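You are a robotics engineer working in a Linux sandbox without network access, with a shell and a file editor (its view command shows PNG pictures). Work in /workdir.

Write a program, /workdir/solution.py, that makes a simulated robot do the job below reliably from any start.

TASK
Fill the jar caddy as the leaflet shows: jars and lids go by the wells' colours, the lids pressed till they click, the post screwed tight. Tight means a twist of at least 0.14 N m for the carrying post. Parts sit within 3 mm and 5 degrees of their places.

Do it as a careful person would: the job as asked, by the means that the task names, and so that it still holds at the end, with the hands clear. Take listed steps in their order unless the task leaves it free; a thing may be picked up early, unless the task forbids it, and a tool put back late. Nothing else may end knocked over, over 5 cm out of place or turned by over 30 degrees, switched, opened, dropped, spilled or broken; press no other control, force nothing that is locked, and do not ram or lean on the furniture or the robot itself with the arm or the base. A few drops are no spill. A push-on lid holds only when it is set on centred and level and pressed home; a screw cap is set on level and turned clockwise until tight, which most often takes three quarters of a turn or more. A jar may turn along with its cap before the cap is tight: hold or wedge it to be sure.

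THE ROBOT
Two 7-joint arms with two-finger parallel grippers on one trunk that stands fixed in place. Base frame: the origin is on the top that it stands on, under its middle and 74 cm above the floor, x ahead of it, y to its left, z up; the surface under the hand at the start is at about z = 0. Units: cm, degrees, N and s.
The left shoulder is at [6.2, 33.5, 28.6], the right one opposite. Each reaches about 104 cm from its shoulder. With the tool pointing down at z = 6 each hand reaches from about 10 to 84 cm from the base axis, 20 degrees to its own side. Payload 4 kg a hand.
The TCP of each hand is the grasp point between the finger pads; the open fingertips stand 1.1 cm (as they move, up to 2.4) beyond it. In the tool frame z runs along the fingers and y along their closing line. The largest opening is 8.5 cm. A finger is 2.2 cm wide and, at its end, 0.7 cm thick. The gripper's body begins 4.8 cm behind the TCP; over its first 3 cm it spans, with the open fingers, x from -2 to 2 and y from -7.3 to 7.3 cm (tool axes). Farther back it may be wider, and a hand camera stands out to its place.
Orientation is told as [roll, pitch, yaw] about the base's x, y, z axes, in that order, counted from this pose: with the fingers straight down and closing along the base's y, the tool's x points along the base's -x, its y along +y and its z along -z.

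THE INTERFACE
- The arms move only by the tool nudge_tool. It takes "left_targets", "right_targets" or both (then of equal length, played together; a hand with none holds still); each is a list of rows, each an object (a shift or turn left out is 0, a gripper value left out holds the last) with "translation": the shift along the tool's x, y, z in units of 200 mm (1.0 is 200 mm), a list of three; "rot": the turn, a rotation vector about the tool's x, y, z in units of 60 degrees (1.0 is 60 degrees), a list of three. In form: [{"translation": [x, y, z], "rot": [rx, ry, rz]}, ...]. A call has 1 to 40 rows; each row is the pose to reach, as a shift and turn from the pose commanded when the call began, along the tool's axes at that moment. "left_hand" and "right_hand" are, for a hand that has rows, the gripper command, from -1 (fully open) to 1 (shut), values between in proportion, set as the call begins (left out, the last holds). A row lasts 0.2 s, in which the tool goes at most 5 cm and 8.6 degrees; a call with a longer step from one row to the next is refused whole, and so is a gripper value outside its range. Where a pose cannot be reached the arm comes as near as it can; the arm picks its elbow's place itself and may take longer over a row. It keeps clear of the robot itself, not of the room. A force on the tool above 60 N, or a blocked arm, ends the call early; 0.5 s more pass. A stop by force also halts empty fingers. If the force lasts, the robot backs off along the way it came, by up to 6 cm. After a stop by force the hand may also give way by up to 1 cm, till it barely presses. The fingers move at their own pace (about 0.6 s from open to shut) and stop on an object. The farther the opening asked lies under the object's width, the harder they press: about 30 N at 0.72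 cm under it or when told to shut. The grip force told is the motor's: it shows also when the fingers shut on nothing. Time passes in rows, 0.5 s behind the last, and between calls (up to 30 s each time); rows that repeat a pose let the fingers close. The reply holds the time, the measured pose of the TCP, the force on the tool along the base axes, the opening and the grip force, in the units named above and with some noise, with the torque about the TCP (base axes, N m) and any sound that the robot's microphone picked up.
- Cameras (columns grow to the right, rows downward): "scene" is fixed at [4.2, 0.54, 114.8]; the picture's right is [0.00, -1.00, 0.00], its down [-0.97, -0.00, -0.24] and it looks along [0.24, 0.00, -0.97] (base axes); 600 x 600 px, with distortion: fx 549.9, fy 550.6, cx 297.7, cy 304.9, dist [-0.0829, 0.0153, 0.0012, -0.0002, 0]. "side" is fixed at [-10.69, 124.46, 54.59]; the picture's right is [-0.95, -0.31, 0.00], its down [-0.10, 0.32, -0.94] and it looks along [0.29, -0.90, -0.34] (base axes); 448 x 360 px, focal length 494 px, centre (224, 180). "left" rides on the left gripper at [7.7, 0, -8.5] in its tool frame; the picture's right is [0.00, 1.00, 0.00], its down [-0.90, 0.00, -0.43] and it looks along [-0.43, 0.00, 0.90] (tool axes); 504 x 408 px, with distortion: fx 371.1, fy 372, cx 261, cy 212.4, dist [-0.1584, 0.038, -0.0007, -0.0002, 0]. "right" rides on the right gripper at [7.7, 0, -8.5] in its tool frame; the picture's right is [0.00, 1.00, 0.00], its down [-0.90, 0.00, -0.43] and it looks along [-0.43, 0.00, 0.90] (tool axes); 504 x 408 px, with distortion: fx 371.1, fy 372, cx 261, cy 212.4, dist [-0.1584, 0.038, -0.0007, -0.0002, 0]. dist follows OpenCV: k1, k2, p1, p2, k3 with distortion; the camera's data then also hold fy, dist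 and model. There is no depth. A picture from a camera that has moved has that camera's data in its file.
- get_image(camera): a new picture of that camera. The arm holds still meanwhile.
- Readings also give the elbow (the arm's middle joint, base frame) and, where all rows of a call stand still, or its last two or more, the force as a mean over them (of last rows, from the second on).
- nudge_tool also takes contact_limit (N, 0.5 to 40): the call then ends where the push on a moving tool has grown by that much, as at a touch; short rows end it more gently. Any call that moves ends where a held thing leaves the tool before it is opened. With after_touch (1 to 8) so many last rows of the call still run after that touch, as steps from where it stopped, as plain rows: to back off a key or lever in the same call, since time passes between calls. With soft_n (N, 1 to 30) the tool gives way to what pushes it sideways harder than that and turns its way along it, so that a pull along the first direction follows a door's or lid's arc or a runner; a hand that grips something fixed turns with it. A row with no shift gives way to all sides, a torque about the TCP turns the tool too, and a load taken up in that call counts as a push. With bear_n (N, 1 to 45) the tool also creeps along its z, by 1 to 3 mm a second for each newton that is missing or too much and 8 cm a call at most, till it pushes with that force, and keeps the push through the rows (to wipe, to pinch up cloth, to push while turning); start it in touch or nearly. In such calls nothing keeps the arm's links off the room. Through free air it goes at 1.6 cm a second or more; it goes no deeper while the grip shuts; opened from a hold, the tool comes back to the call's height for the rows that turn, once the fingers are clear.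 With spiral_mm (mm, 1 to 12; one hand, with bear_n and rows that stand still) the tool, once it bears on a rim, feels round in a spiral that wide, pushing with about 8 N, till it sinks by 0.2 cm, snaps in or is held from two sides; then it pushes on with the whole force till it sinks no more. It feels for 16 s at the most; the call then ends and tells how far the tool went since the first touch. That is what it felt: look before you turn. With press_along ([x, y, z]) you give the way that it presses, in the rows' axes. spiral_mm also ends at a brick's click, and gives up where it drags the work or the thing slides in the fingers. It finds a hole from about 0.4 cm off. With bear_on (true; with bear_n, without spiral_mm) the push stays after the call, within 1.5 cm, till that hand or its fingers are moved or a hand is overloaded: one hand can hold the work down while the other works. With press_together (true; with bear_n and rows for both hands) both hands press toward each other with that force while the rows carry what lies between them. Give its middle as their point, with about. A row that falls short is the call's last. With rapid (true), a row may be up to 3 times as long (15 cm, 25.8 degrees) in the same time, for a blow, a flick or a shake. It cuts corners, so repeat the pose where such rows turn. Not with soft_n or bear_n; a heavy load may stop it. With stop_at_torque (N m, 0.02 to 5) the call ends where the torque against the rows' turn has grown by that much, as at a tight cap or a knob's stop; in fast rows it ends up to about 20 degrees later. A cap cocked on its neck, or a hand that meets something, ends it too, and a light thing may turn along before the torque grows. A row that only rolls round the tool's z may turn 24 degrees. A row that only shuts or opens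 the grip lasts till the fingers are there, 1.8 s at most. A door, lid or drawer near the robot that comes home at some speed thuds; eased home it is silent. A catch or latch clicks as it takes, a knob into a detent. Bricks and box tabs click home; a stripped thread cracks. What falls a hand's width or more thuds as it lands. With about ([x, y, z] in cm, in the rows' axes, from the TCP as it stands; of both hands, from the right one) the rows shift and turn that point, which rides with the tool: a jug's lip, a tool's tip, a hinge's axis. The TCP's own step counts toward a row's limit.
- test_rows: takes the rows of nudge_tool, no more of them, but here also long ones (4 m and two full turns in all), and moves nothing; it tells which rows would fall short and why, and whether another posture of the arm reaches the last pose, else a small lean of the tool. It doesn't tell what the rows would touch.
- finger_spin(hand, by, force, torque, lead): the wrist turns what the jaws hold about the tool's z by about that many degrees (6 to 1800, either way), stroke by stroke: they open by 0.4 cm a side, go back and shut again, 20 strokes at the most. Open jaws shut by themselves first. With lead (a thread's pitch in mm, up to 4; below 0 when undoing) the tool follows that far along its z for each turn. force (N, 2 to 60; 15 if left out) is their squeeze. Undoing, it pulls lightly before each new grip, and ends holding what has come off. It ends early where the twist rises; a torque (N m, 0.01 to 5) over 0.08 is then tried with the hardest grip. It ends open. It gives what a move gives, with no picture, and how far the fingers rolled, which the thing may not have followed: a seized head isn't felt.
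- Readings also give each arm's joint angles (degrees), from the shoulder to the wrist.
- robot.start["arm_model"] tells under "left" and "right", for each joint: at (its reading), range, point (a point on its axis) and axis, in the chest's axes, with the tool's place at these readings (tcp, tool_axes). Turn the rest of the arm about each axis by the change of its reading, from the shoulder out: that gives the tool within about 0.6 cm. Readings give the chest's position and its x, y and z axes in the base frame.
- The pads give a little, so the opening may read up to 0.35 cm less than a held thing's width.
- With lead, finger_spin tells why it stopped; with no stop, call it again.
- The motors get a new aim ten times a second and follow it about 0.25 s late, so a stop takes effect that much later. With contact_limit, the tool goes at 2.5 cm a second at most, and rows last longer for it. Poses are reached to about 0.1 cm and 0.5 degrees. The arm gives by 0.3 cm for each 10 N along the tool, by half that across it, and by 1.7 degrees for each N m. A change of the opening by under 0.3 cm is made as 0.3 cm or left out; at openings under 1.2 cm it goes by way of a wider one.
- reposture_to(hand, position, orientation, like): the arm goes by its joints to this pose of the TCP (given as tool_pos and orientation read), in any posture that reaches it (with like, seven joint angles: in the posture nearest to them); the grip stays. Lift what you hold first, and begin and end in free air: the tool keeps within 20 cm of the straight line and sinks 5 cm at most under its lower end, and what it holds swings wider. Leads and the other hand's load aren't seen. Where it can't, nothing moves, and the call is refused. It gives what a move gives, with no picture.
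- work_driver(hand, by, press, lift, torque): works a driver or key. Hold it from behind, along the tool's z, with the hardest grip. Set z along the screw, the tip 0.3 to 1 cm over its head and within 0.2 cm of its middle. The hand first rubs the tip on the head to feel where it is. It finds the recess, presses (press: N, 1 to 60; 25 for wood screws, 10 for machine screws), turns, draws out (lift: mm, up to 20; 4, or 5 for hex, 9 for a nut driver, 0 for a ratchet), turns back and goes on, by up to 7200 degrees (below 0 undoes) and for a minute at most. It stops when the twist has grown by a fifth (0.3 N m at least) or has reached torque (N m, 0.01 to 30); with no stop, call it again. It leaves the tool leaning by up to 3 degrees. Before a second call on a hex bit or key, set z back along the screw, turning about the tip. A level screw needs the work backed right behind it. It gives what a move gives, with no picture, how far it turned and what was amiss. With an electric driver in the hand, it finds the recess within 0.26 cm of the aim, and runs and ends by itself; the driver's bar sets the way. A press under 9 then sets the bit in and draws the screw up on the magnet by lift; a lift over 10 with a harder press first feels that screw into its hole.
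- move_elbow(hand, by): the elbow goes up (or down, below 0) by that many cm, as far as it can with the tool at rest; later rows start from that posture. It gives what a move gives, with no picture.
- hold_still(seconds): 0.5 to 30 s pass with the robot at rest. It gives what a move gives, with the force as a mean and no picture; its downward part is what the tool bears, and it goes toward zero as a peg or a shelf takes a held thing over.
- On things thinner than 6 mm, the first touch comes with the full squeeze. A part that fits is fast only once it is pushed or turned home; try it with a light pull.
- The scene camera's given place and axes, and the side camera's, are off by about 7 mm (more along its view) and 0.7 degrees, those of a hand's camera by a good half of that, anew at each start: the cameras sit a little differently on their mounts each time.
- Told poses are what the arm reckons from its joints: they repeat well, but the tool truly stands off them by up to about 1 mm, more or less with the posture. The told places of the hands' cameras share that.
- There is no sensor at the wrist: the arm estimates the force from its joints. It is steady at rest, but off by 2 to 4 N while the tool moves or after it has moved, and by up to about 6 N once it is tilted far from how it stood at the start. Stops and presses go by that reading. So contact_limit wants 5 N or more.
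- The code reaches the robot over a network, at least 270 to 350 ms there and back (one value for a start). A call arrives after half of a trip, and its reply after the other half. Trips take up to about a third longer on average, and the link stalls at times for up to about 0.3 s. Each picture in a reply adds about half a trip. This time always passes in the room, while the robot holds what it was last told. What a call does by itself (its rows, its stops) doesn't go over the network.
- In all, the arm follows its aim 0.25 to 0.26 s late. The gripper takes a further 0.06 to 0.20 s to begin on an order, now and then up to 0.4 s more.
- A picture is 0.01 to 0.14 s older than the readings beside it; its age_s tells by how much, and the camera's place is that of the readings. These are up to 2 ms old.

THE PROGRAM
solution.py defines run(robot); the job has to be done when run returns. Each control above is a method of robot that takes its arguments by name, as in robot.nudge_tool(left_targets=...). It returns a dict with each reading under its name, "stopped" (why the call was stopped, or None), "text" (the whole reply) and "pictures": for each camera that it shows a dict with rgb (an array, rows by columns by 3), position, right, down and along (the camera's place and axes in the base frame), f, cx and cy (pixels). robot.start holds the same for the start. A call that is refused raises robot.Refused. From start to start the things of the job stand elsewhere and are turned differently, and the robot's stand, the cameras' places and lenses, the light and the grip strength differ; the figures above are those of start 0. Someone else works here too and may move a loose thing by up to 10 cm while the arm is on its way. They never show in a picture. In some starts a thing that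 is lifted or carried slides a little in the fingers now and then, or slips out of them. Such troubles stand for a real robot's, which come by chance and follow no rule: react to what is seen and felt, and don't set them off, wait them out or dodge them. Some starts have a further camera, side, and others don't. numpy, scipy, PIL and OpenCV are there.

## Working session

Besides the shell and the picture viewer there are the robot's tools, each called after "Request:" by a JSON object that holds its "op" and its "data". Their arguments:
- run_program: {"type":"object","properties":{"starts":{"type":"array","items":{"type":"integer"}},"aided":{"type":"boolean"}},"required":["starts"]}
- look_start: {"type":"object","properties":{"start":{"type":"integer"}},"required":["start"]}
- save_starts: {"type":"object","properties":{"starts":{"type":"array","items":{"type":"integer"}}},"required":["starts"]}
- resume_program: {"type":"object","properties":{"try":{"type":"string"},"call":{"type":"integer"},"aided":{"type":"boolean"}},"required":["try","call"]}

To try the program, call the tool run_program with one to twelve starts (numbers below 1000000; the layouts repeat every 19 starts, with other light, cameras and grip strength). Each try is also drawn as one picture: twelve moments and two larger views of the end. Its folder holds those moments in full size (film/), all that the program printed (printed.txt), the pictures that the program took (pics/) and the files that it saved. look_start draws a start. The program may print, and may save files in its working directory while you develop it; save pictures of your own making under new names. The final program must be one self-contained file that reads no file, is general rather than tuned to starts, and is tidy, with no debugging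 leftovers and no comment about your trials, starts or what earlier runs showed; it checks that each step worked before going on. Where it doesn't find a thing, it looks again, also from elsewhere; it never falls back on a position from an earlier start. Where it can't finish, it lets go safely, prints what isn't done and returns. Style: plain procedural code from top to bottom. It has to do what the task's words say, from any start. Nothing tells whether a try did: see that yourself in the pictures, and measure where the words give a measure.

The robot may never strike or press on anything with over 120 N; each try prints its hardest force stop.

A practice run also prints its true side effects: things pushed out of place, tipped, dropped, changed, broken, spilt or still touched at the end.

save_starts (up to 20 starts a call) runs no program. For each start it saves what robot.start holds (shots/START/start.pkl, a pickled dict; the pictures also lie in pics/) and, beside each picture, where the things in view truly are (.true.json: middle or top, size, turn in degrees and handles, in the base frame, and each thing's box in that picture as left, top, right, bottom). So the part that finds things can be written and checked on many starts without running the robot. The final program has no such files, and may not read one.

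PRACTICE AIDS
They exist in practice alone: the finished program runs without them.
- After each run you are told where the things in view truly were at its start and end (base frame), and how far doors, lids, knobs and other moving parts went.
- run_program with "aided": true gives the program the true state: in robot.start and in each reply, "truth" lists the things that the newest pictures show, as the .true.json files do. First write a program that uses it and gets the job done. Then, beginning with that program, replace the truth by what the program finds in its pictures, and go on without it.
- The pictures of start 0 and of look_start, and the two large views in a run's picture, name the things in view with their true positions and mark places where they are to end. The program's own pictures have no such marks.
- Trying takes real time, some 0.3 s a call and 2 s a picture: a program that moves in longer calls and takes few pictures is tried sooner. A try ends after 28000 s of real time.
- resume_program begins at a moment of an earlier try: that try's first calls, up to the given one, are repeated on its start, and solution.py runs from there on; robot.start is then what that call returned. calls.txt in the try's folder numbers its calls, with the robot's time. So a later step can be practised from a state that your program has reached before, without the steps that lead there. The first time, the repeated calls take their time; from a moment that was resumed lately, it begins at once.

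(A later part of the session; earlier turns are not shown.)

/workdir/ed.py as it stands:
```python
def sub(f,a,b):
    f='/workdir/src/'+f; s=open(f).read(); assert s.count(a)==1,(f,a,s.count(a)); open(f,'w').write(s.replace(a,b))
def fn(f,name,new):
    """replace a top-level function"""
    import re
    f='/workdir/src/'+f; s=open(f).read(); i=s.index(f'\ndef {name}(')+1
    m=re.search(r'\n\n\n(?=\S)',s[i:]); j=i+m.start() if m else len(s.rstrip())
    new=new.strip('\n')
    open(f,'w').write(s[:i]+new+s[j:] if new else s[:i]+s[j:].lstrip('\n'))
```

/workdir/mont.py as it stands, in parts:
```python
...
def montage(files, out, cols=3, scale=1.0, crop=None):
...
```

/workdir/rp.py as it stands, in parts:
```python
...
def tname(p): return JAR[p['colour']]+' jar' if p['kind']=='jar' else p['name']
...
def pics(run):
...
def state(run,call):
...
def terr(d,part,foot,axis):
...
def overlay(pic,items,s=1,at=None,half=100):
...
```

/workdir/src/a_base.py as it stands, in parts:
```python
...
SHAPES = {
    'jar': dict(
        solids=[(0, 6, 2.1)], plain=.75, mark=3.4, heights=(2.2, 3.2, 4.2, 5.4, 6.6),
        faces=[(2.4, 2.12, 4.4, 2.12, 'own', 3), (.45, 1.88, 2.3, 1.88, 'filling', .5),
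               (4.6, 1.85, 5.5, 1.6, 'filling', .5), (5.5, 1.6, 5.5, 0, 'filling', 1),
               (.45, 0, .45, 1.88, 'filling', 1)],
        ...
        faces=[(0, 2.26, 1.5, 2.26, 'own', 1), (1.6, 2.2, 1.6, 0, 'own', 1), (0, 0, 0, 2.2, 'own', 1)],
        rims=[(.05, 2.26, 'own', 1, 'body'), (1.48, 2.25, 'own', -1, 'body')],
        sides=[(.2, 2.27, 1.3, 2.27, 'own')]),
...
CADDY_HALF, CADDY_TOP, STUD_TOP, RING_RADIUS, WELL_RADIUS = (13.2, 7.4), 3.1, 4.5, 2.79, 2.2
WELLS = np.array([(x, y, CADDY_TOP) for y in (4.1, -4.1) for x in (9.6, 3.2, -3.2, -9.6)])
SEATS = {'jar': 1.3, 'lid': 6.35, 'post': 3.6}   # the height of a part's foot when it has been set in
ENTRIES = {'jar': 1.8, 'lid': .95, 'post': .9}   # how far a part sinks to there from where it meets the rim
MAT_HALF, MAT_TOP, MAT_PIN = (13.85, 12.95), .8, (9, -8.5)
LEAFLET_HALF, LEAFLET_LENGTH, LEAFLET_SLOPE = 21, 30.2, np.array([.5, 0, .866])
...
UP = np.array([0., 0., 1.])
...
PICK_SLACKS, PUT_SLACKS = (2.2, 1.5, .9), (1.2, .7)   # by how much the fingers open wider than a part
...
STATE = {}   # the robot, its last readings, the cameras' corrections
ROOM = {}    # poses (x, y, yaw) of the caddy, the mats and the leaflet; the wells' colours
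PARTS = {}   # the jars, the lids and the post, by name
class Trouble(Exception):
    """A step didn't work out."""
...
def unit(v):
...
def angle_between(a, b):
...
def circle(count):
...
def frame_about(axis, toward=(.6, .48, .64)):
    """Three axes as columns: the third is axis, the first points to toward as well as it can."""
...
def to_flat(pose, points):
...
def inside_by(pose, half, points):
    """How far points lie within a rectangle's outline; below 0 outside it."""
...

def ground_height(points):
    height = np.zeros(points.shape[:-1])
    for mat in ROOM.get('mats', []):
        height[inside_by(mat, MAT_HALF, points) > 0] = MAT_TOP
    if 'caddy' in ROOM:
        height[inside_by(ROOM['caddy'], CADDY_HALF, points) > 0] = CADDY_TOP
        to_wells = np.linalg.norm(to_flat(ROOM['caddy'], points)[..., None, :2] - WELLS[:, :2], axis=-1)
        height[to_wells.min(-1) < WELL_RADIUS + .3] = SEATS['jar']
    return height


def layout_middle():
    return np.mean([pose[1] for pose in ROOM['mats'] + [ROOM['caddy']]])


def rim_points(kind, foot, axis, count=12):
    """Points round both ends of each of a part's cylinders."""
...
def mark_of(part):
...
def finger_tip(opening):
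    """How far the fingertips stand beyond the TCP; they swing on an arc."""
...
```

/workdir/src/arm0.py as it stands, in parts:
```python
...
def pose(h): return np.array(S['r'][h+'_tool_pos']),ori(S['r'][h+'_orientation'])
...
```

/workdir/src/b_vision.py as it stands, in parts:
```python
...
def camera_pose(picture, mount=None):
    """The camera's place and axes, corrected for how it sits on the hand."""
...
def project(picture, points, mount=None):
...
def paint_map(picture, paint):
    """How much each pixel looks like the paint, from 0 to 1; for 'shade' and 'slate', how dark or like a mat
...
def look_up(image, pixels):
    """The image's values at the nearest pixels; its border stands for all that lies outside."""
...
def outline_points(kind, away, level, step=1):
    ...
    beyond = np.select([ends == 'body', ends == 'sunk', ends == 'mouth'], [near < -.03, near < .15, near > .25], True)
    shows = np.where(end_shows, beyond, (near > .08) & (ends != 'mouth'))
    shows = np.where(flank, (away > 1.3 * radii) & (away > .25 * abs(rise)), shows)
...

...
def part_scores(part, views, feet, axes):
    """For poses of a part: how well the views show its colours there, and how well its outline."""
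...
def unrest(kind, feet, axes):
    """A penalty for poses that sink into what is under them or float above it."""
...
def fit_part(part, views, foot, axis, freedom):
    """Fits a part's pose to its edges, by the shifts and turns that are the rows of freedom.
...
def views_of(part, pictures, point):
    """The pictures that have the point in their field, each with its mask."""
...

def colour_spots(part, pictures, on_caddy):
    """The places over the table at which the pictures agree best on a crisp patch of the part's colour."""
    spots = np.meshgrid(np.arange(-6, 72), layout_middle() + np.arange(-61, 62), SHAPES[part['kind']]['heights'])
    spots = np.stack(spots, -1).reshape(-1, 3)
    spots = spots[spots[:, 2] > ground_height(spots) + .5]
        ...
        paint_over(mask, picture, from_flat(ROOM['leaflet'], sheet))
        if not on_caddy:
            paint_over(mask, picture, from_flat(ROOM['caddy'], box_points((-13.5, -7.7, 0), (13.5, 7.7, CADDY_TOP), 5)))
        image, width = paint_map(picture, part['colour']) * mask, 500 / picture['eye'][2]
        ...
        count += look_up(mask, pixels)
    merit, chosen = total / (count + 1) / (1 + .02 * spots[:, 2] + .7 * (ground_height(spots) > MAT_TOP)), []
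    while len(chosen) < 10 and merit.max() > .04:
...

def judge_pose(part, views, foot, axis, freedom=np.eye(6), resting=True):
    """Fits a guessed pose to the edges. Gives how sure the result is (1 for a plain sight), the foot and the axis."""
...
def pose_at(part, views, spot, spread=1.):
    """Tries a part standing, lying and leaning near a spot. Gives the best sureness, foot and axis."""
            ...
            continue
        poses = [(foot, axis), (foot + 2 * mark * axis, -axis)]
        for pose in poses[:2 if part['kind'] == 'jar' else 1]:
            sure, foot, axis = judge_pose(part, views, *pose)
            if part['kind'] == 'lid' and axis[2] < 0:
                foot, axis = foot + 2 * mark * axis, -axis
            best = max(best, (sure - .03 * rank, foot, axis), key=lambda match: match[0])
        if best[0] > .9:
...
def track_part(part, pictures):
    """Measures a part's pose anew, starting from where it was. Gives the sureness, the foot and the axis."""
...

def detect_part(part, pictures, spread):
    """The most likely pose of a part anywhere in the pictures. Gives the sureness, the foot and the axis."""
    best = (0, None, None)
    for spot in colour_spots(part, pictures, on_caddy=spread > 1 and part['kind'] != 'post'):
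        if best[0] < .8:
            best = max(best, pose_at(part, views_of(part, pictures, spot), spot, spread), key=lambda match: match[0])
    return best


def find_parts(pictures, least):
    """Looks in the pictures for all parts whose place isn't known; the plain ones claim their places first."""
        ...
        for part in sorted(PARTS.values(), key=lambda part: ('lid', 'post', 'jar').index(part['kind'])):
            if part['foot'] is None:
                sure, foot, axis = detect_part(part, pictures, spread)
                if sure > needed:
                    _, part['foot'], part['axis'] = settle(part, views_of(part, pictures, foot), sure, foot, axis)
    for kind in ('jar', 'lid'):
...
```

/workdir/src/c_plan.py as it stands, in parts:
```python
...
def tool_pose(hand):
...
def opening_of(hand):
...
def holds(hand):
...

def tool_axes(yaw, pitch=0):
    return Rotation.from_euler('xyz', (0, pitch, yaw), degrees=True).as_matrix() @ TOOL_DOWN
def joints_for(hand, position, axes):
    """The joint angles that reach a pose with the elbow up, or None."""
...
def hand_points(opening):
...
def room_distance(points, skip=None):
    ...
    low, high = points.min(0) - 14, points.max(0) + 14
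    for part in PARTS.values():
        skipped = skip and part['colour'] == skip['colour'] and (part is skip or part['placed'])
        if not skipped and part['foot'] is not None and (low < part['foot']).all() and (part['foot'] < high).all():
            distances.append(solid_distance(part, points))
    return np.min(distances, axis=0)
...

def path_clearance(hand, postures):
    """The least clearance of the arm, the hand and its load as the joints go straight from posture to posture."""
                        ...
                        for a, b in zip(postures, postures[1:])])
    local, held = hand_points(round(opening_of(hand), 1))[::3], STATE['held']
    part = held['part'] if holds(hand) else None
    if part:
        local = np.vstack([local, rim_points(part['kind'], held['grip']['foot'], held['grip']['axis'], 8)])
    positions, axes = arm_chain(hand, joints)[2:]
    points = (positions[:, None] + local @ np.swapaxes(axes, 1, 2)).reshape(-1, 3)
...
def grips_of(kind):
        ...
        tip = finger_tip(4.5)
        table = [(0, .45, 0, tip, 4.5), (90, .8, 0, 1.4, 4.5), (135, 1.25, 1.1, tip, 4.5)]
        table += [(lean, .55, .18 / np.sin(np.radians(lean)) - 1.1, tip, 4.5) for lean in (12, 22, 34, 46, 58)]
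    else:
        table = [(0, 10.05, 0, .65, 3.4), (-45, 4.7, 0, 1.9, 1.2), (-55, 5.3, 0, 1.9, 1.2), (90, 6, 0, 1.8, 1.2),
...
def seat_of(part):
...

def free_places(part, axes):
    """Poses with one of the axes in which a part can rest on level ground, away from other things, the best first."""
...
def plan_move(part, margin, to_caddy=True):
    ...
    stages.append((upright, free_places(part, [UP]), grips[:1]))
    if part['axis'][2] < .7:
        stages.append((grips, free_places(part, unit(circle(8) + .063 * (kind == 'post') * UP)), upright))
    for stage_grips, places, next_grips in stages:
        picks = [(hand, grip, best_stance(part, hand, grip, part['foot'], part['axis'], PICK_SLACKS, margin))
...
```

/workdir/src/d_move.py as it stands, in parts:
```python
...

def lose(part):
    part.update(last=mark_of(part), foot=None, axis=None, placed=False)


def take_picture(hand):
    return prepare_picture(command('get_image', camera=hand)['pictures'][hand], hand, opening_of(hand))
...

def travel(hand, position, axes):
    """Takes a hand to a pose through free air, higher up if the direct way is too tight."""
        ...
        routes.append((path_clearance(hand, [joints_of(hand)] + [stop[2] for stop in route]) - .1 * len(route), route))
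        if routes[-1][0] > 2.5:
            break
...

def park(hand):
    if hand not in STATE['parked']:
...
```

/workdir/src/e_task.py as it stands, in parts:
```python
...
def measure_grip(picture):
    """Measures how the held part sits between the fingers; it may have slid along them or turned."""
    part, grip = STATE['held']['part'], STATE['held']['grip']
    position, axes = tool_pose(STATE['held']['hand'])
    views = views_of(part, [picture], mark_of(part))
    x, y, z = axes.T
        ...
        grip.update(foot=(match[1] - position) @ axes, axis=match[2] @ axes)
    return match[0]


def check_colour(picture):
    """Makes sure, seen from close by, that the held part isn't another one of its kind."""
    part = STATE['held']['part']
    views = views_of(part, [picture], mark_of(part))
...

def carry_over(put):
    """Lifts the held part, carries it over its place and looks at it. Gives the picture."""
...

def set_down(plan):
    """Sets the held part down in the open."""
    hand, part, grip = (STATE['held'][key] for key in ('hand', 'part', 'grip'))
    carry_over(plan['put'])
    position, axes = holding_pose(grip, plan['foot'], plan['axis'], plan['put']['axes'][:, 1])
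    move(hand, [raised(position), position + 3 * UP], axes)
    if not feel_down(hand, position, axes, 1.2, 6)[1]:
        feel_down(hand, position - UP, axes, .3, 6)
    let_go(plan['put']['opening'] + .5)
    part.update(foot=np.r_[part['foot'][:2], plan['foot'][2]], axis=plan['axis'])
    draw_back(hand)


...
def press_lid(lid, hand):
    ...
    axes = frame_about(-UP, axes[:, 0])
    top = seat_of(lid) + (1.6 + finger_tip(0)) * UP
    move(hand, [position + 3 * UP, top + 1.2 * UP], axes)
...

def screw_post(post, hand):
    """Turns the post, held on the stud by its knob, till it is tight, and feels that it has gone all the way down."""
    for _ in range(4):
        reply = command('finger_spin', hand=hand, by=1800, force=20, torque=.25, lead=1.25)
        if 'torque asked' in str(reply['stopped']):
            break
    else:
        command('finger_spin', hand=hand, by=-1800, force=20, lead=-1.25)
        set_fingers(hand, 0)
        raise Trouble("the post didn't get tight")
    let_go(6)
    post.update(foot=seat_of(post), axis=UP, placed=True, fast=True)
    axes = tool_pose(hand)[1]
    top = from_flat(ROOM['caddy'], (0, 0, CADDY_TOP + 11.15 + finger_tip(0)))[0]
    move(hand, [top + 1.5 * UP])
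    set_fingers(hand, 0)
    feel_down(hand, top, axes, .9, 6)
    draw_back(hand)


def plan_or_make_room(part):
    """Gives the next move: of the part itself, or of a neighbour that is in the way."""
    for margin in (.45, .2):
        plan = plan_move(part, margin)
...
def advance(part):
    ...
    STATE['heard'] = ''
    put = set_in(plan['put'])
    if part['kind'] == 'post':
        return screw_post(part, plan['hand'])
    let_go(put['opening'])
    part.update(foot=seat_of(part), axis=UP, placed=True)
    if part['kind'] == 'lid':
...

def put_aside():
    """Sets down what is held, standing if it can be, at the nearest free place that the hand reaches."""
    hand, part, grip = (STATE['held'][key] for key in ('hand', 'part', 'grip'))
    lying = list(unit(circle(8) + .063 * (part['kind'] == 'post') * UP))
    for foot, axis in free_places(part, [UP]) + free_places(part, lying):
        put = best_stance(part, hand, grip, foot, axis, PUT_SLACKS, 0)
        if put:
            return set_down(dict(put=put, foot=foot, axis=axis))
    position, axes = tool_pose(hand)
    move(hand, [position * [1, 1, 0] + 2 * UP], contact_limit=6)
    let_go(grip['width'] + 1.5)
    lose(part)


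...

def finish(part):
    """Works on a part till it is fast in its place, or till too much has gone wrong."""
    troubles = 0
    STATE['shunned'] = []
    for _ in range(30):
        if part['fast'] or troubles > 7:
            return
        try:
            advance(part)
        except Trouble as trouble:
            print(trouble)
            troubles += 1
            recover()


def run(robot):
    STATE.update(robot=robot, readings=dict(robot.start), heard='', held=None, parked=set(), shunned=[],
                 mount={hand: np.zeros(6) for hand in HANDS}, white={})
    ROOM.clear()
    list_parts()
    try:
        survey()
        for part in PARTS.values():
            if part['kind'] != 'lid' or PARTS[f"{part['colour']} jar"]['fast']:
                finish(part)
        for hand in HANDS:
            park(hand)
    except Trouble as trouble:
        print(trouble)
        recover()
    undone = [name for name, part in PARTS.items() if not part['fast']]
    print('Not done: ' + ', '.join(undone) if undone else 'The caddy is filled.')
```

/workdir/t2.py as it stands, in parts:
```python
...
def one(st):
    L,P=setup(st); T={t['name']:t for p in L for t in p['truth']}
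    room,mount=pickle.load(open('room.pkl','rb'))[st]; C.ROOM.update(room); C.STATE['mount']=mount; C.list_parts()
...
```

```bash
cd /workdir; export OMP_NUM_THREADS=1 OPENBLAS_NUM_THREADS=1; cp -r src /tmp/src_015; python - <<'E'
from ed import *
# ---- base
sub('a_base.py',"rims=[(.05, 2.26, 'own', 1, 'body'), (1.48, 2.25, 'own', -1, 'body')],","rims=[(.05, 2.26, 'own', 1, 'body'), (1.48, 2.25, 'own', -1, 'body'), (0, 1.93, 'own', 1, 'hole')],")
sub('a_base.py',"MAT_HALF, MAT_TOP","CARRY_HEIGHTS = {'jar': 8.3, 'lid': 4.3, 'post': 4.3}   # the least height at which a part is carried\nLID_HEIGHT, POST_LENGTH, POST_PITCH_MM, POST_TWIST = 1.6, 11.15, 1.25, .25\nMAT_HALF, MAT_TOP")
fn('a_base.py','ground_height','''
def ground_height(points):
    """The height at which a part would rest: on the table, a mat, the caddy, in a well or on what fills the well."""
    height = np.zeros(points.shape[:-1])
    for mat in ROOM.get('mats', []):
        height[inside_by(mat, MAT_HALF, points) > 0] = MAT_TOP
    if 'caddy' in ROOM:
        over = inside_by(ROOM['caddy'], CADDY_HALF, points) > 0
        levels = np.array([SEATS['lid'] + LID_HEIGHT * PARTS[f'{colour} lid']['placed']
                           if PARTS[f'{colour} jar']['placed'] else SEATS['jar'] for colour in ROOM['wells']])
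        to_wells = np.linalg.norm(to_flat(ROOM['caddy'], points[over])[:, None, :2] - WELLS[:, :2], axis=-1)
        height[over] = np.where(to_wells.min(1) < WELL_RADIUS + .3, levels[to_wells.argmin(1)], CADDY_TOP)
    return height
''')
# ---- vision
sub('b_vision.py',"shows = np.where(end_shows, beyond, (near > .08) & (ends != 'mouth'))","shows = np.where(end_shows, beyond, (near > .08) & (ends != 'mouth') & (ends != 'hole'))")
fn('b_vision.py','judge_pose','''
def wrong_way_round(views, foot, axis):
    """Whether a lid shows its hollow, which is darker than the rim, where its top should be, or the reverse."""
    radii = np.array([1.2, 1.4, 1.55, 1.7, 1.8, 1.95, 2.05])
    rings = (circle(24) @ frame_about(axis).T)[:, None] * radii[:, None]
    vote = 0
    for picture, mask in views:
        sight = camera_pose(picture)[0] - foot - LID_HEIGHT / 2 * axis
        facing = unit(sight) @ axis
        pixels = project(picture, foot + LID_HEIGHT * (facing > 0) * axis + rings)
        shades = look_up(paint_map(picture, 'shade'), pixels)[look_up(mask, pixels).min(1) > 0]
        if len(shades) > 7 and abs(facing) > .25:
            hollow = np.median(shades[:, :5].max(1) - shades[:, 5:].min(1))
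            vote += (np.clip(hollow, 0, .56) - .28) * facing / np.linalg.norm(sight)
    return vote > 0


def judge_pose(part, views, foot, axis, freedom=np.eye(6), resting=True):
    """Fits a guessed pose to the edges. Gives how sure the result is (1 for a plain sight), the foot and the axis."""
    agreed, foot, axis = fit_part(part, views, foot, axis, freedom)
    if part['kind'] == 'lid' and wrong_way_round(views, foot, axis):
        agreed, foot, axis = fit_part(part, views, foot + LID_HEIGHT * axis, -axis, freedom)
    sure = agreed * np.sqrt(part_scores(part, views, foot[None], axis[None])[0, 0])
    return (sure - resting * unrest(part['kind'], foot, axis)) / SHAPES[part['kind']]['plain'], foot, axis
''')
sub('b_vision.py',"""            if part['kind'] == 'lid' and axis[2] < 0:
                foot, axis = foot + 2 * mark * axis, -axis
""","")
sub('b_vision.py',"poses = [(foot, axis), (foot + 2 * mark * axis, -axis)]","poses = [(foot, axis), (foot + 2 * mark * axis, -axis)]")
sub('b_vision.py','''def colour_spots(part, pictures, on_caddy):
    """The places over the table at which the pictures agree best on a crisp patch of the part's colour."""
    spots = np.meshgrid(np.arange(-6, 72), layout_middle() + np.arange(-61, 62), SHAPES[part['kind']]['heights'])
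''','''def strayed(points):
    """Whether points lie where a part only gets by accident: on the caddy or far out to the side."""
    return (inside_by(ROOM['caddy'], CADDY_HALF, points) > 0) | (abs(points[..., 1] - layout_middle()) > 61)


def colour_spots(part, pictures, anywhere):
    """The places over the table at which the pictures agree best on a crisp patch of the part's colour."""
    across = layout_middle() + (np.arange(-90, 91) if anywhere else np.arange(-61, 62))
    spots = np.meshgrid(np.arange(-6, 72), across, SHAPES[part['kind']]['heights'])
''')
sub('b_vision.py',"        if not on_caddy:\n","        if not anywhere:\n")
sub('b_vision.py',".7 * (ground_height(spots) > MAT_TOP))",".7 * strayed(spots))")
fn('b_vision.py','detect_part','''
def detect_part(part, pictures, spread):
    """The most likely pose of a part in the pictures. Gives the sureness, the foot and the axis."""
    best = (0, None, None)
    for spot in colour_spots(part, pictures, anywhere=spread > 1 and part['searches'] > 0):
        if best[0] < .8:
            sure, foot, axis = pose_at(part, views_of(part, pictures, spot), spot, spread)
            best = max(best, (sure - .15 * strayed(spot), foot, axis), key=lambda match: match[0])
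    return best
''')
# ---- plan
sub('c_plan.py',"""        table = [(0, .45, 0, tip, 4.5), (90, .8, 0, 1.4, 4.5), (135, 1.25, 1.1, tip, 4.5)]
        table += [(lean, .55, .18 / np.sin(np.radians(lean)) - 1.1, tip, 4.5) for lean in (12, 22, 34, 46, 58)]
""","""        table = [(0, .45, 0, tip, 4.5), (90, .8, 0, 1.4, 4.5)]
        table += [(lean, .55, .18 / np.sin(np.radians(lean)) - 1.1, tip, 4.5) for lean in (12, 22, 34, 46, 58)]
        table += [(180 - lean, LID_HEIGHT - station, -x, z, width) for lean, station, x, z, width in table[-2:]]
""")
sub('c_plan.py',"""    if part['axis'][2] < .7:
        stages.append((grips, free_places(part, unit(circle(8) + .063 * (kind == 'post') * UP)), upright))
""","""    if part['axis'][2] < .7:
        stages.append((grips, free_places(part, lying_axes(kind)), upright))
""")
sub('c_plan.py',"def free_places(part, axes):",'''def lying_axes(kind):
    """Directions in which a part may lie; the post's knob is thicker than its foot."""
    return list(unit(circle(8) + .063 * (kind == 'post') * UP))


def free_places(part, axes):''')
sub('c_plan.py',"""    local, held = hand_points(round(opening_of(hand), 1))[::3], STATE['held']
    part = held['part'] if holds(hand) else None
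    if part:
        local = np.vstack([local, rim_points(part['kind'], held['grip']['foot'], held['grip']['axis'], 8)])
""","""    local = hand_points(round(opening_of(hand), 1))[::3]
    part = STATE['held']['part'] if holds(hand) else None
    if part:
        local = np.vstack([local, load_points()])
""")
sub('c_plan.py',"def path_clearance(",'''def load_points():
    """Points round the held part, in the tool's axes."""
    _, part, grip = holding()
    return rim_points(part['kind'], grip['foot'], grip['axis'], 8)


def path_clearance(''')
sub('c_plan.py',"def tool_axes(",'''def holding():
    return STATE['held']['hand'], STATE['held']['part'], STATE['held']['grip']


def tool_axes(''')
# ---- move
sub('d_move.py',"def travel(hand, position, axes):","def travel(hand, position, axes, enough=2.5):")
sub('d_move.py',"if routes[-1][0] > 2.5:","if routes[-1][0] > enough:")
sub('d_move.py',"part.update(last=mark_of(part), foot=None, axis=None, placed=False)","part.update(last=mark_of(part), foot=None, axis=None, placed=False, fast=False)")
sub('d_move.py',"def park(hand):",'''def carry(position, axes):
    """Lifts the held part no higher than the way needs, and takes it over the pose at which it is to be put."""
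    hand, part, _ = holding()
    poses = [tool_pose(hand), (position + 3.5 * UP, axes)]
    for height in np.arange(CARRY_HEIGHTS[part['kind']], 16, 1.5):
        ends = [(place + UP * max(height - place[2] - (load_points() @ turn[2]).min(), 0), turn) for place, turn in poses]
        joints = [joints_for(hand, *end) for end in ends]
        if all(angles is not None for angles in joints) and path_clearance(hand, joints) > 1.5:
            break
    move(hand, [ends[0][0]])
    travel(hand, *ends[1], enough=1)


def park(hand):''')
sub('d_move.py',"""        else:
            lose(part)


def search""","""        elif part is sought or sure < .25:
            lose(part)


def search""")
# ---- task
sub('e_task.py',"""    part, grip = STATE['held']['part'], STATE['held']['grip']
    position, axes = tool_pose(STATE['held']['hand'])
""","""    hand, part, grip = holding()
    position, axes = tool_pose(hand)
""")
sub('e_task.py',"    return match[0]\n\n\ndef check_colour","\n\ndef check_colour")
fn('e_task.py','carry_over','''
def carry_over(plan):
    """Carries the held part over its place and looks at both. Gives the tool's pose that puts it there."""
    hand, part, grip = holding()
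    refound = False
    for _ in range(4):
        put = plan['put']
        try:
            carry(put['position'], put['axes'])
        except Trouble:
            if STATE['held']:
                shun(hand, put['position'], put['axes'])
            raise
        picture = take_picture(hand)
        measure_grip(picture)
        if plan['final']:
            check_colour(picture)
            if not follow_caddy([picture]) and not refound:
                refind_caddy()
                take_turn(hand)
                refound = True
            plan['foot'] = seat_of(part)
        position, axes = holding_pose(grip, plan['foot'], plan['axis'], put['axes'][:, 1])
        here, turn = tool_pose(hand)
        if np.linalg.norm((position - here)[:2]) < 2.5 and np.trace(axes.T @ turn) > 2.97:
            return position, axes
        plan['put'] = best_stance(part, hand, grip, plan['foot'], plan['axis'], PUT_SLACKS, .1)
        if not plan['put']:
            break
    raise Trouble(f"the {part['name']} can't be put there as it is held")


def lower_to(hand, position, axes, height):
    """Brings the tool over a pose at the height that it has, and then down to this height above the pose."""
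    move(hand, [np.r_[position[:2], tool_pose(hand)[0][2]], position + height * UP], axes)
''')
fn('e_task.py','set_down','''
def set_down(plan):
    """Sets the held part down in the open."""
    hand, part, _ = holding()
    position, axes = carry_over(plan)
    lower_to(hand, position, axes, 3)
    if not feel_down(hand, position, axes, 1.2, 6)[1]:
        feel_down(hand, position - UP, axes, .3, 6)
    let_go(plan['put']['opening'] + .5)
    part.update(foot=np.r_[part['foot'][:2], plan['foot'][2]], axis=plan['axis'])
    draw_back(hand)
''')
fn('e_task.py','set_in','''
def set_in(plan):
    """Sets the held part into its well, on its jar or on the stud, and feels that it has gone in."""
    hand, part, _ = holding()
    entry = ENTRIES[part['kind']]
    for _ in range(3):
        position, axes = carry_over(plan)
        lower_to(hand, position, axes, entry + 1.5)
        above, touched = feel_down(hand, position, axes, entry + .4, 8)
        if .55 * entry < above < entry + .6:
            command('nudge_tool', **{f'{hand}_targets': [{}] * 3}, bear_n=10, spiral_mm=4)
            above = tool_pose(hand)[0][2] - position[2]
        if touched and above <= .55 * entry:
            return
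        move(hand, [tool_pose(hand)[0] + 3 * UP])
    raise Trouble(f"the {part['name']} didn't go in")
''')
sub('e_task.py',"(1.6 + finger_tip(0))","(LID_HEIGHT + finger_tip(0))")
fn('e_task.py','screw_post','''
def screw_post(post, hand):
    """Turns the post, held on the stud by its knob, till it is tight, and feels that it has gone all the way down."""
    held, start = STATE['held'], tool_pose(hand)[0]
    tight = any('torque asked' in str(command('finger_spin', hand=hand, by=1800, force=20, torque=POST_TWIST,
                                              lead=POST_PITCH_MM)['stopped']) for _ in range(3))
    let_go(6)
    axes = tool_pose(hand)[1]
    top = np.r_[start[:2], CADDY_TOP + POST_LENGTH + finger_tip(0)]
    move(hand, [top + 1.8 * UP])
    set_fingers(hand, 0)
    above, touched = feel_down(hand, top, axes, .9, 6)
    move(hand, [top + 1.8 * UP])
    if tight and touched and above < .35:
        post.update(foot=seat_of(post), axis=UP, placed=True, fast=True)
        return draw_back(hand)
    set_fingers(hand, 6)
    move(hand, [start], contact_limit=7)
    command('finger_spin', hand=hand, by=-1800, force=20, torque=2 * POST_TWIST, lead=-POST_PITCH_MM)
    set_fingers(hand, 0)
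    STATE['held'] = held
    raise Trouble("the post didn't screw down")
''')
sub('e_task.py',"""    if part['foot'] is None:
        raise Trouble(f"the {part['name']} wasn't found")
""","""    if part['foot'] is None:
        part['searches'] = 0
        raise Trouble(f"the {part['name']} wasn't found")
""")
sub('e_task.py',"    put = set_in(plan['put'])\n","    set_in(plan)\n")
sub('e_task.py',"    let_go(put['opening'])\n    part.update(foot=seat_of","    let_go(plan['put']['opening'])\n    part.update(foot=seat_of")
fn('e_task.py','put_aside','''
def put_aside():
    """Sets down what is held, standing if it can be, at the nearest free place that the hand reaches."""
    hand, part, grip = holding()
    for axes in ([UP], lying_axes(part['kind']), [-UP]):
        for foot, axis in free_places(part, axes):
            put = best_stance(part, hand, grip, foot, axis, PUT_SLACKS, 0)
            if put:
                return set_down(dict(put=put, foot=foot, axis=axis, final=False))
    move(hand, [tool_pose(hand)[0] * [1, 1, 0] + 2 * UP], contact_limit=6)
    let_go(grip['width'] + 1.5)
    lose(part)
''')
fn('e_task.py','finish','''
def finish(part):
    """Works on a part till it is fast in its place, or till too much has gone wrong."""
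    troubles = 0
    STATE['shunned'] = []
    for _ in range(30):
        if part['fast'] or troubles > 7:
            return
        try:
            advance(part)
        except Trouble as trouble:
            print(trouble)
            troubles += 1 + 3 * ('found' in str(trouble))
            recover()


def inspect_caddy(parts):
    """Looks whether the parts that were put in are in their places, and gives up the belief in those that aren't."""
    pictures = look_round(np.array([*ROOM['caddy'][:2], CADDY_TOP + 3]), 34, 3)
    if not follow_caddy(pictures):
        return refind_caddy()
    for part in parts:
        if part['fast']:
            foot = part['foot'] - (part['kind'] == 'post') * (SEATS['post'] - CADDY_TOP) * UP
            views = views_of(part, pictures, mark_of(part))
            if len(views) > 1 and part_scores(part, views, foot[None], UP[None])[0, 0] < .15:
                print(f"the {part['name']} isn't in its place")
                lose(part)


def fill_with(kind):
    """Puts in all parts of one kind, in the leaflet's order, and checks them."""
    parts = [part for part in PARTS.values() if part['kind'] == kind
             and (kind != 'lid' or PARTS[f"{part['colour']} jar"]['fast'])]
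    for _ in range(2):
        for part in parts:
            finish(part)
        inspect_caddy(parts)
        if all(part['fast'] for part in parts):
            return
''')
sub('e_task.py',"""        for part in PARTS.values():
            if part['kind'] != 'lid' or PARTS[f"{part['colour']} jar"]['fast']:
                finish(part)
""","""        for kind in SHAPES:
            fill_with(kind)
""")
E
python build.py; python -c "import clean"; sed -i "s/L,P=setup(st); T={t\['name'\]/L,P=setup(st); C.list_parts(); T={t['name']/" t1.py; cat t2.py | head -20
cat > w5.py <<'E'
from rp import *
# upside-down lid fits in replays
for run,name,calls in (('015_start1','blue lid',(364,372,378,396,404,410,548)),('015_start2','teal lid',(338,345))):
    for c in calls:
        c=min(k for k in pics(run) if k>=c)
        pic,d=state(run,c); p=C.PARTS[name]
        if C.STATE['held']: C.measure_grip(pic); r=C.judge_pose(p,C.views_of(p,[pic],C.mark_of(p)),p['foot'],p['axis'],.01*np.eye(6),False); r=(r[0],p['foot'],p['axis'])
        else: r=C.track_part(p,[pic])
        print(run,c,bool(C.STATE['held']),round(r[0],2),r[2],terr(d,p,*r[1:]))
for run,name,a,b in (('015_start1','blue lid',355,361),('015_start2','teal lid',288,294)):
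    cs=[c for c in pics(run) if a<=c<=b]; P=[picture(run,c) for c in cs]; pic,d=state(run,cs[-1]); p=C.PARTS[name]; p['searches']=1
    C.check_parts(P); print([n for n,q in C.PARTS.items() if q['foot'] is None]); C.find_parts(P,.55); print(p,terr(d,p,p['foot'],p['axis']),[n for n,q in C.PARTS.items() if q['foot'] is None])
E
python w5.py
```

```text
from t1 import *
from mont import montage
JAR=dict(zip(C.COLOURS,['chilli','lemon zest','pistachio','caper','cumin','salt','pepper','garlic']))
def tname(p): return JAR[p['colour']]+' jar' if p['kind']=='jar' else p['name']
def overlay(pic,parts=None,s=1):
    im=cv2.resize(np.uint8(pic['rgb'][:,:,::-1]),None,fx=s,fy=s,interpolation=cv2.INTER_CUBIC)
    def dots(X,c):
        for u in C.project(pic,X):
            if abs(u).max()<2000: cv2.circle(im,tuple(np.int32(((u+.5)*s-.5)*16)),8 if s<2 else 16,c,-1,cv2.LINE_AA,4)
    for p in (C.PARTS.values() if parts is None else parts):
        if p['foot'] is not None: dots(C.part_outline(p,p['foot'],p['axis'],C.camera_pose(pic)[0])[0],(255,255,0))
    for m in C.ROOM.get('mats',[]): dots(C.from_flat(m,C.box_points((-13.85,-12.95,.8),(13.85,12.95,.8),1)[(abs(C.box_points((-13.85,-12.95,.8),(13.85,12.95,.8),1)[:,:2])>[13.8,12.9]).any(1)]),(0,255,0))
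    if 'leaflet' in C.ROOM: dots(C.from_flat(C.ROOM['leaflet'],[(.25,y,.43) for y in range(-21,22)]+[(.5*t,y,.866*t) for t in range(30) for y in (-21,21)]),(0,0,255))
    return im
def one(st):
    L,P=setup(st); T={t['name']:t for p in L for t in p['truth']}
    room,mount=pickle.load(open('room.pkl','rb'))[st]; C.ROOM.update(room); C.STATE['mount']=mount; C.list_parts()
    S=[p for p in P if p['tag']=='s']; t=time.time(); C.find_parts(S,.45); out=f'{st} {time.time()-t:.0f}s '; E=[]
    for n,p in C.PARTS.items():
        if p['foot'] is None: out+=f"[{n} MISSING {p.get('score',0):.2f}] "; continue
015_start1 365 False 0.93 [ 0.  0. -1.] None
015_start1 372 True 0.83 [ 0.    0.01 -1.  ] [ 0.11 -0.07  0.11]
015_start1 378 True 0.73 [ 0.    0.01 -1.  ] [ 0.05 -0.11  0.1 ]
015_start1 396 True 0.69 [-0. -0. -1.] [-0.07 -0.27  0.38]
015_start1 410 True 0.91 [ 0.    0.02 -1.  ] [ 0.11 -0.05  0.11]
015_start1 410 True 0.91 [ 0.    0.02 -1.  ] [ 0.11 -0.05  0.11]
015_start1 548 True 0.71 [-0. -0. -1.] [-0.03 -0.22  0.39]
015_start2 338 False 0.65 [-0.1   0.02 -0.99] [ 0.   -0.03 -0.05]
015_start2 345 True 0.84 [ 0.04 -0.04 -1.  ] [-0.14  0.11  0.05]
['blue lid']
{'name': 'blue lid', 'kind': 'lid', 'colour': 'blue', 'foot': array([ 16.46, -13.97,   1.6 ]), 'axis': array([ 0.,  0., -1.]), 'placed': False, 'fast': False, 'last': array([ 34.88, -15.82,  15.84]), 'searches': 1} None []
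['teal lid', 'purple lid']
{'name': 'teal lid', 'kind': 'lid', 'colour': 'teal', 'foot': array([ 46.22, -13.6 ,   2.55]), 'axis': array([ 0.23, -0.59,  0.78]), 'placed': False, 'fast': False, 'last': array([ 44.16, -20.81,  16.21]), 'searches': 1} [-0.    0.03 -0.03] ['purple lid']
```

```bash
cd /workdir; export OMP_NUM_THREADS=1 OPENBLAS_NUM_THREADS=1; cat > w6.py <<'E'
from rp import *
ims=[]
for c in (372,396,548):
    pic,d=state('015_start1',c); p=C.PARTS['blue lid']; f0=p['foot'].copy(); C.measure_grip(pic); t=np.array(d['truth']['blue lid']['centre'])
    print(f0,p['foot'],t,d['pose'][0])
    ims.append(overlay(pic,[(p,p['foot'],p['axis']),(p,t+.8*C.UP,-C.UP)],2,t,100))
run='015_start2'; cs=[c for c in pics(run) if 288<=c<=294]; P=[picture(run,c) for c in cs]; pic,d=state(run,cs[-1]); p=C.PARTS['teal lid']; p['searches']=1
C.check_parts(P)
J=C.judge_pose
def jp(*a,**k):
    r=J(*a,**k); print('  ',a[0]['name'],len(a[1]),a[2],a[3],'->',r); return r
C.judge_pose=jp
r=C.detect_part(p,P,1); t=np.array(d['truth']['teal lid']['centre']); V=C.views_of(p,P,t); print(d['truth']['teal lid']); r2=jp(p,V,t+.8*C.UP,-C.UP)
for pic,m in V: ims.append(cv2.resize(overlay(pic,[(p,*r[1:]),(p,*r2[1:])],4,t,50),(400,400)))
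montage(ims,'v/a.png',3,1)
E
python w6.py
```

```text
[44.41  8.92 14.39] [44.41  8.82 16.01] [44.3  8.9 15.1] [44.41  8.92 17.  ]
[26.48  6.83 14.54] [26.54  7.03 16.28] [26.6  7.3 15.1] [26.5   6.9  17.03]
[26.46  6.87 14.64] [26.47  6.89 16.29] [26.5  7.1 15.1] [26.47  6.89 17.  ]
   teal lid 3 [ 46.42 -14.     2.25] [0. 0. 1.] -> (np.float64(0.7768234541359618), array([ 46.43, -14.05,   3.89]), array([-0.03,  0.01, -1.  ]))
   teal lid 3 [ 45.83 -13.68   2.98] [ 0.78 -0.63  0.09] -> (np.float64(0.6698365030970888), array([ 45.77, -13.5 ,   3.06]), array([ 0.75, -0.66,  0.  ]))
   teal lid 3 [ 46.67 -13.76   2.28] [-0.37 -0.43  0.82] -> (np.float64(0.7741233913978529), array([ 46.42, -14.04,   3.89]), array([-0.03,  0.01, -1.  ]))
   teal lid 3 [ 46.4  -14.04   2.17] [0. 0. 1.] -> (np.float64(0.7814414451525309), array([ 46.43, -14.05,   3.89]), array([-0.03,  0.01, -1.  ]))
   teal lid 3 [ 45.88 -13.68   3.09] [ 0.79 -0.61  0.06] -> (np.float64(0.6694986621888263), array([ 45.75, -13.52,   3.07]), array([ 0.77, -0.63, -0.01]))
   teal lid 3 [ 46.68 -13.66   2.51] [-0.38 -0.52  0.77] -> (np.float64(0.7685940872505796), array([ 46.41, -14.05,   3.88]), array([-0.02,  0.01, -1.  ]))
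   teal lid 3 [ 46.06 -13.89   1.1 ] [0. 0. 1.] -> (np.float64(0.7755065696190989), array([ 45.95, -14.06,   1.52]), array([0.06, 0.04, 1.  ]))
   teal lid 3 [ 45.94 -13.55   3.01] [ 0.67 -0.74  0.09] -> (np.float64(0.6682311723422099), array([ 45.8 , -13.43,   3.09]), array([ 0.7 , -0.71, -0.02]))
   teal lid 3 [ 46.66 -13.63   2.47] [-0.34 -0.54  0.77] -> (np.float64(0.7482510494079061), array([ 46.42, -14.05,   3.89]), array([-0.03,  0.01, -1.  ]))
   teal lid 3 [ 46.09 -13.87   1.16] [0. 0. 1.] -> (np.float64(0.7700421751791601), array([ 45.95, -14.06,   1.51]), array([0.06, 0.05, 1.  ]))
   teal lid 3 [ 45.97 -13.47   3.06] [ 0.66 -0.74  0.13] -> (np.float64(0.6746984847066856), array([ 45.78, -13.4 ,   3.15]), array([ 0.69, -0.72, -0.03]))
   teal lid 3 [ 46.29 -13.57   2.37] [ 0.18 -0.6   0.78] -> (np.float64(0.7443148967528191), array([ 46.42, -14.05,   3.88]), array([-0.02,  0.02, -1.  ]))
   teal lid 3 [ 46.4 -14.    1.8] [0. 0. 1.] -> (np.float64(0.7798791603913494), array([ 46.42, -14.04,   3.89]), array([-0.03,  0.01, -1.  ]))
   teal lid 3 [ 47.1  -14.68   3.01] [-0.71  0.7  -0.04] -> (np.float64(0.6257510378254394), array([ 45.81, -13.47,   3.05]), array([ 0.7 , -0.71,  0.02]))
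   teal lid 3 [ 46.43 -13.72   2.27] [ 0.06 -0.5   0.86] -> (np.float64(0.7749444768664175), array([ 46.43, -14.05,   3.89]), array([-0.03,  0.01, -1.  ]))
   teal lid 3 [ 46.43 -13.95   1.94] [0. 0. 1.] -> (np.float64(0.7807988452883884), array([ 46.42, -14.05,   3.89]), array([-0.03,  0.01, -1.  ]))
   teal lid 3 [ 45.82 -13.6    3.17] [ 0.81 -0.58  0.13] -> (np.float64(0.6562322010741662), array([ 45.67, -13.64,   2.99]), array([ 0.85, -0.53,  0.03]))
   teal lid 3 [ 46.37 -13.55   2.24] [ 0.02 -0.58  0.81] -> (np.float64(0.7919620398838096), array([ 46.42, -14.05,   3.89]), array([-0.02,  0.01, -1.  ]))
   teal lid 3 [ 46.07 -13.89   1.2 ] [0. 0. 1.] -> (np.float64(0.7828520177527203), array([ 45.94, -14.06,   1.53]), array([0.07, 0.04, 1.  ]))
   teal lid 3 [ 45.87 -13.59   2.9 ] [ 0.76 -0.63  0.16] -> (np.float64(0.6315949762323029), array([ 45.77, -13.48,   3.06]), array([ 0.74, -0.67,  0.  ]))
   teal lid 3 [ 46.29 -13.57   2.6 ] [ 0.19 -0.66  0.73] -> (np.float64(0.8907500241371333), array([ 46.22, -13.6 ,   2.55]), array([ 0.23, -0.59,  0.78]))
{'name': 'teal lid', 'centre': [46.4, -14.1, 3.2], 'size': [4.6, 4.6, 1.6], 'yaw': -142.0, 'tilt': 180, 'foot_top_z': [2.4, 4.0]}
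   teal lid 3 [ 46.4 -14.1   4. ] [-0. -0. -1.] -> (np.float64(0.8007503463537257), array([ 46.42, -14.05,   3.89]), array([-0.02,  0.01, -1.  ]))
```

View /workdir/v/a.png

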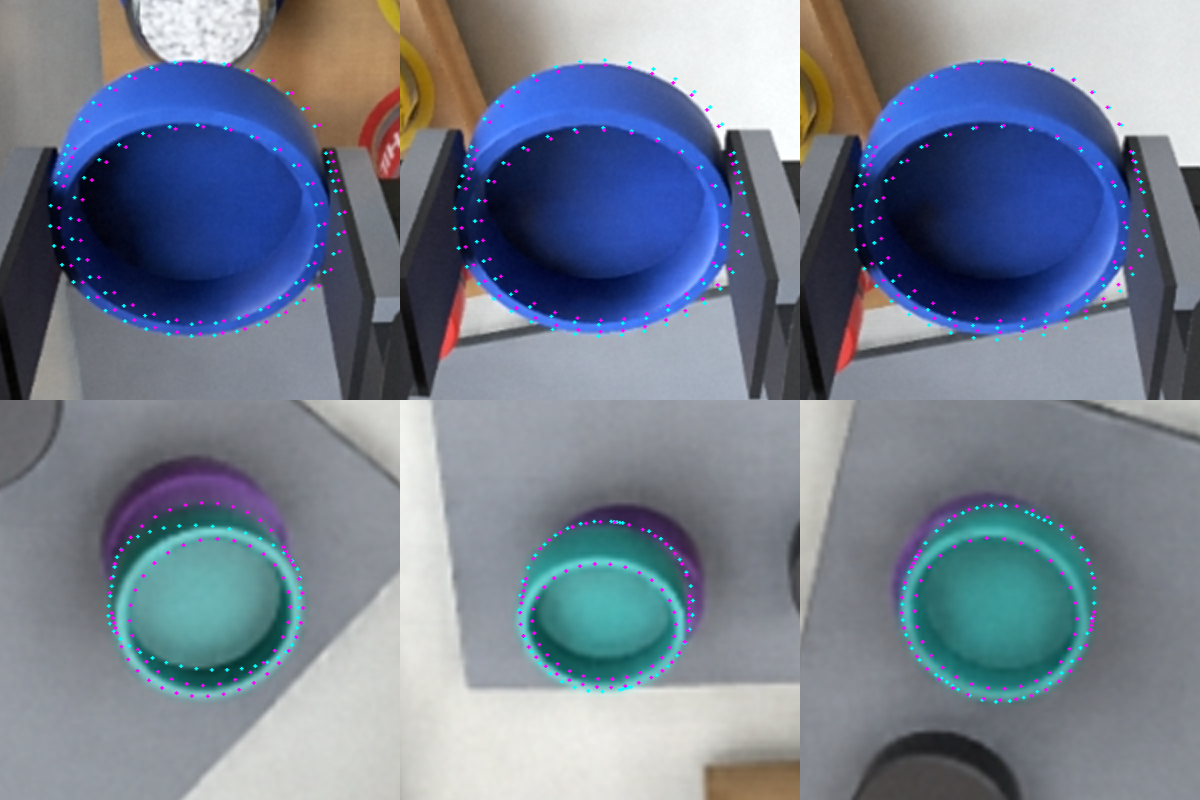

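```bash
cd /workdir; export OMP_NUM_THREADS=1 OPENBLAS_NUM_THREADS=1; cat > w7.py <<'E'
from rp import *
def one(run):
    out=[]
    for c,d in pics(run).items():
        if not d['held'] or d['held']['hand']!=d['hand'] or d['held']['part']['kind']=='post': continue
        if run=='015_start1' and c>420 or run=='015_start2' and c>400: continue
        pic,d=state(run,c); p=C.STATE['held']['part']; t=d['truth'].get(tname(p))
        if not t: continue
        x,y,z=d['pose'][1].T; V=C.views_of(p,[pic],C.mark_of(p)); row=[terr(d,p,p['foot'],p['axis'])@d['pose'][1]]; su=[0]; an=[0]
        for k,ky,kr in ((.1,0,.1),(.1,.1,.1),(.04,.1,.04),(.04,.1,.02),(.02,.05,.02)):
            F=np.array([[*(k*x),0,0,0],[*(k*z),0,0,0],[0,0,0,*(kr*y)],[*(ky*y),0,0,0]])
            s,f,a=C.judge_pose(p,V,p['foot'],p['axis'],F,False); row.append(terr(d,p,f,a)@d['pose'][1]); su.append(s); an.append(abs(C.angle_between(a,C.UP)-t['tilt']))
        out.append((run,c,p['kind'],np.array(row),su,an))
    return out
if __name__=='__main__':
    from multiprocessing import Pool
    R=sum(Pool(2).map(one,['014_start0','014_start33']+[f'015_start{k}' for k in range(1,7)],1),[])
    for kind in ('jar','lid'):
        A=np.array([r[3] for r in R if r[2]==kind]); S=np.array([r[4] for r in R if r[2]==kind]); N=np.array([r[5] for r in R if r[2]==kind]); print(kind,len(A))
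        for k in range(6): print('  mean',A[:,k].mean(0),'sd',A[:,k].std(0),'max',abs(A[:,k]).max(0),'sure',np.percentile(S[:,k],[0,10,50]),'ang',np.percentile(N[:,k],[50,90,100]))
E
python w7.py
```

```text
jar 75
  mean [ 0.06  0.   -0.15] sd [0.14 0.05 0.25] max [0.51 0.11 0.89] sure [0. 0. 0.] ang [0. 0. 0.]
  mean [ 0.07  0.   -0.12] sd [0.13 0.05 0.25] max [0.45 0.11 0.89] sure [0.72 0.83 0.96] ang [0.38 0.98 2.39]
  mean [ 0.07 -0.02 -0.11] sd [0.12 0.06 0.25] max [0.42 0.16 0.86] sure [0.77 0.86 0.99] ang [0.37 0.77 2.33]
  mean [ 0.07 -0.02 -0.13] sd [0.12 0.06 0.25] max [0.47 0.16 0.88] sure [0.71 0.83 0.99] ang [0.28 1.   3.43]
  mean [ 0.08 -0.02 -0.13] sd [0.13 0.06 0.25] max [0.5  0.16 0.88] sure [0.59 0.81 0.99] ang [0.22 1.22 3.74]
  mean [ 0.07 -0.01 -0.14] sd [0.13 0.06 0.25] max [0.5  0.15 0.88] sure [0.47 0.69 0.97] ang [0.24 1.28 3.75]
lid 75
  mean [ 0.03 -0.   -0.01] sd [0.09 0.06 0.07] max [0.49 0.14 0.23] sure [0. 0. 0.] ang [0. 0. 0.]
  mean [ 0.03 -0.   -0.02] sd [0.06 0.06 0.07] max [0.28 0.14 0.37] sure [0.29 0.71 0.85] ang [0.41 1.22 2.84]
  mean [ 0.03 -0.02 -0.02] sd [0.06 0.09 0.05] max [0.19 0.21 0.2 ] sure [0.31 0.77 0.86] ang [0.43 1.13 2.31]
  mean [ 0.03 -0.01 -0.02] sd [0.06 0.09 0.07] max [0.31 0.21 0.34] sure [0.31 0.77 0.86] ang [0.29 0.83 5.58]
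  mean [ 0.03 -0.01 -0.02] sd [0.06 0.09 0.07] max [0.31 0.21 0.33] sure [0.31 0.77 0.85] ang [0.22 0.8  5.98]
  mean [ 0.03 -0.01 -0.01] sd [0.08 0.08 0.07] max [0.46 0.19 0.25] sure [0.31 0.69 0.84] ang [0.23 0.81 5.98]
```

```bash
cd /workdir; export OMP_NUM_THREADS=1 OPENBLAS_NUM_THREADS=1; cat >> w7.py <<'E'
    for r in R:
        if abs(r[3][2]).max()>.22 or r[4][2]<.6: print(r[0],r[1],r[2],r[3][0],r[3][2],round(r[4][2],2),pics(r[0])[r[1]]['held']['part']['name'],pics(r[0])[r[1]]['held']['grip']['lean'])
E
python w7.py | tail -n +15
```

```text
014_start0 106 jar [ 0.02 -0.03 -0.77] [ 0.33 -0.08 -0.79] 0.89 green jar 0
014_start0 111 jar [ 0.29 -0.02 -0.82] [ 0.33 -0.06 -0.81] 0.86 green jar 0
014_start0 116 jar [ 0.34 -0.01 -0.87] [ 0.39 -0.05 -0.86] 0.92 green jar 0
014_start0 121 jar [ 0.43 -0.03 -0.89] [ 0.39 -0.05 -0.79] 0.84 green jar 0
014_start0 191 jar [ 0.32  0.05 -0.71] [ 0.31  0.03 -0.67] 0.78 black jar 0
014_start0 196 jar [ 0.42  0.05 -0.76] [ 0.4 -0.  -0.8] 0.89 black jar 0
014_start0 201 jar [ 0.4   0.07 -0.84] [ 0.42  0.   -0.84] 0.96 black jar 0
014_start0 206 jar [ 0.51 -0.04 -0.79] [ 0.41 -0.04 -0.76] 1.02 black jar 0
014_start0 220 jar [ 0.2  -0.   -0.67] [ 0.27 -0.04 -0.51] 0.87 black jar 0
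014_start0 355 lid [ 0.1  -0.06 -0.01] [ 0.04 -0.03 -0.03] 0.31 blue lid -34
014_start33 64 jar [ 0.12 -0.   -0.35] [ 0.07 -0.08 -0.3 ] 0.86 red jar 12
014_start33 233 lid [ 0.08 -0.02  0.03] [ 0.04 -0.06 -0.02] 0.48 green lid -22
015_start1 257 lid [ 0.   -0.03  0.03] [ 0.07 -0.04  0.  ] 0.58 yellow lid 0
```

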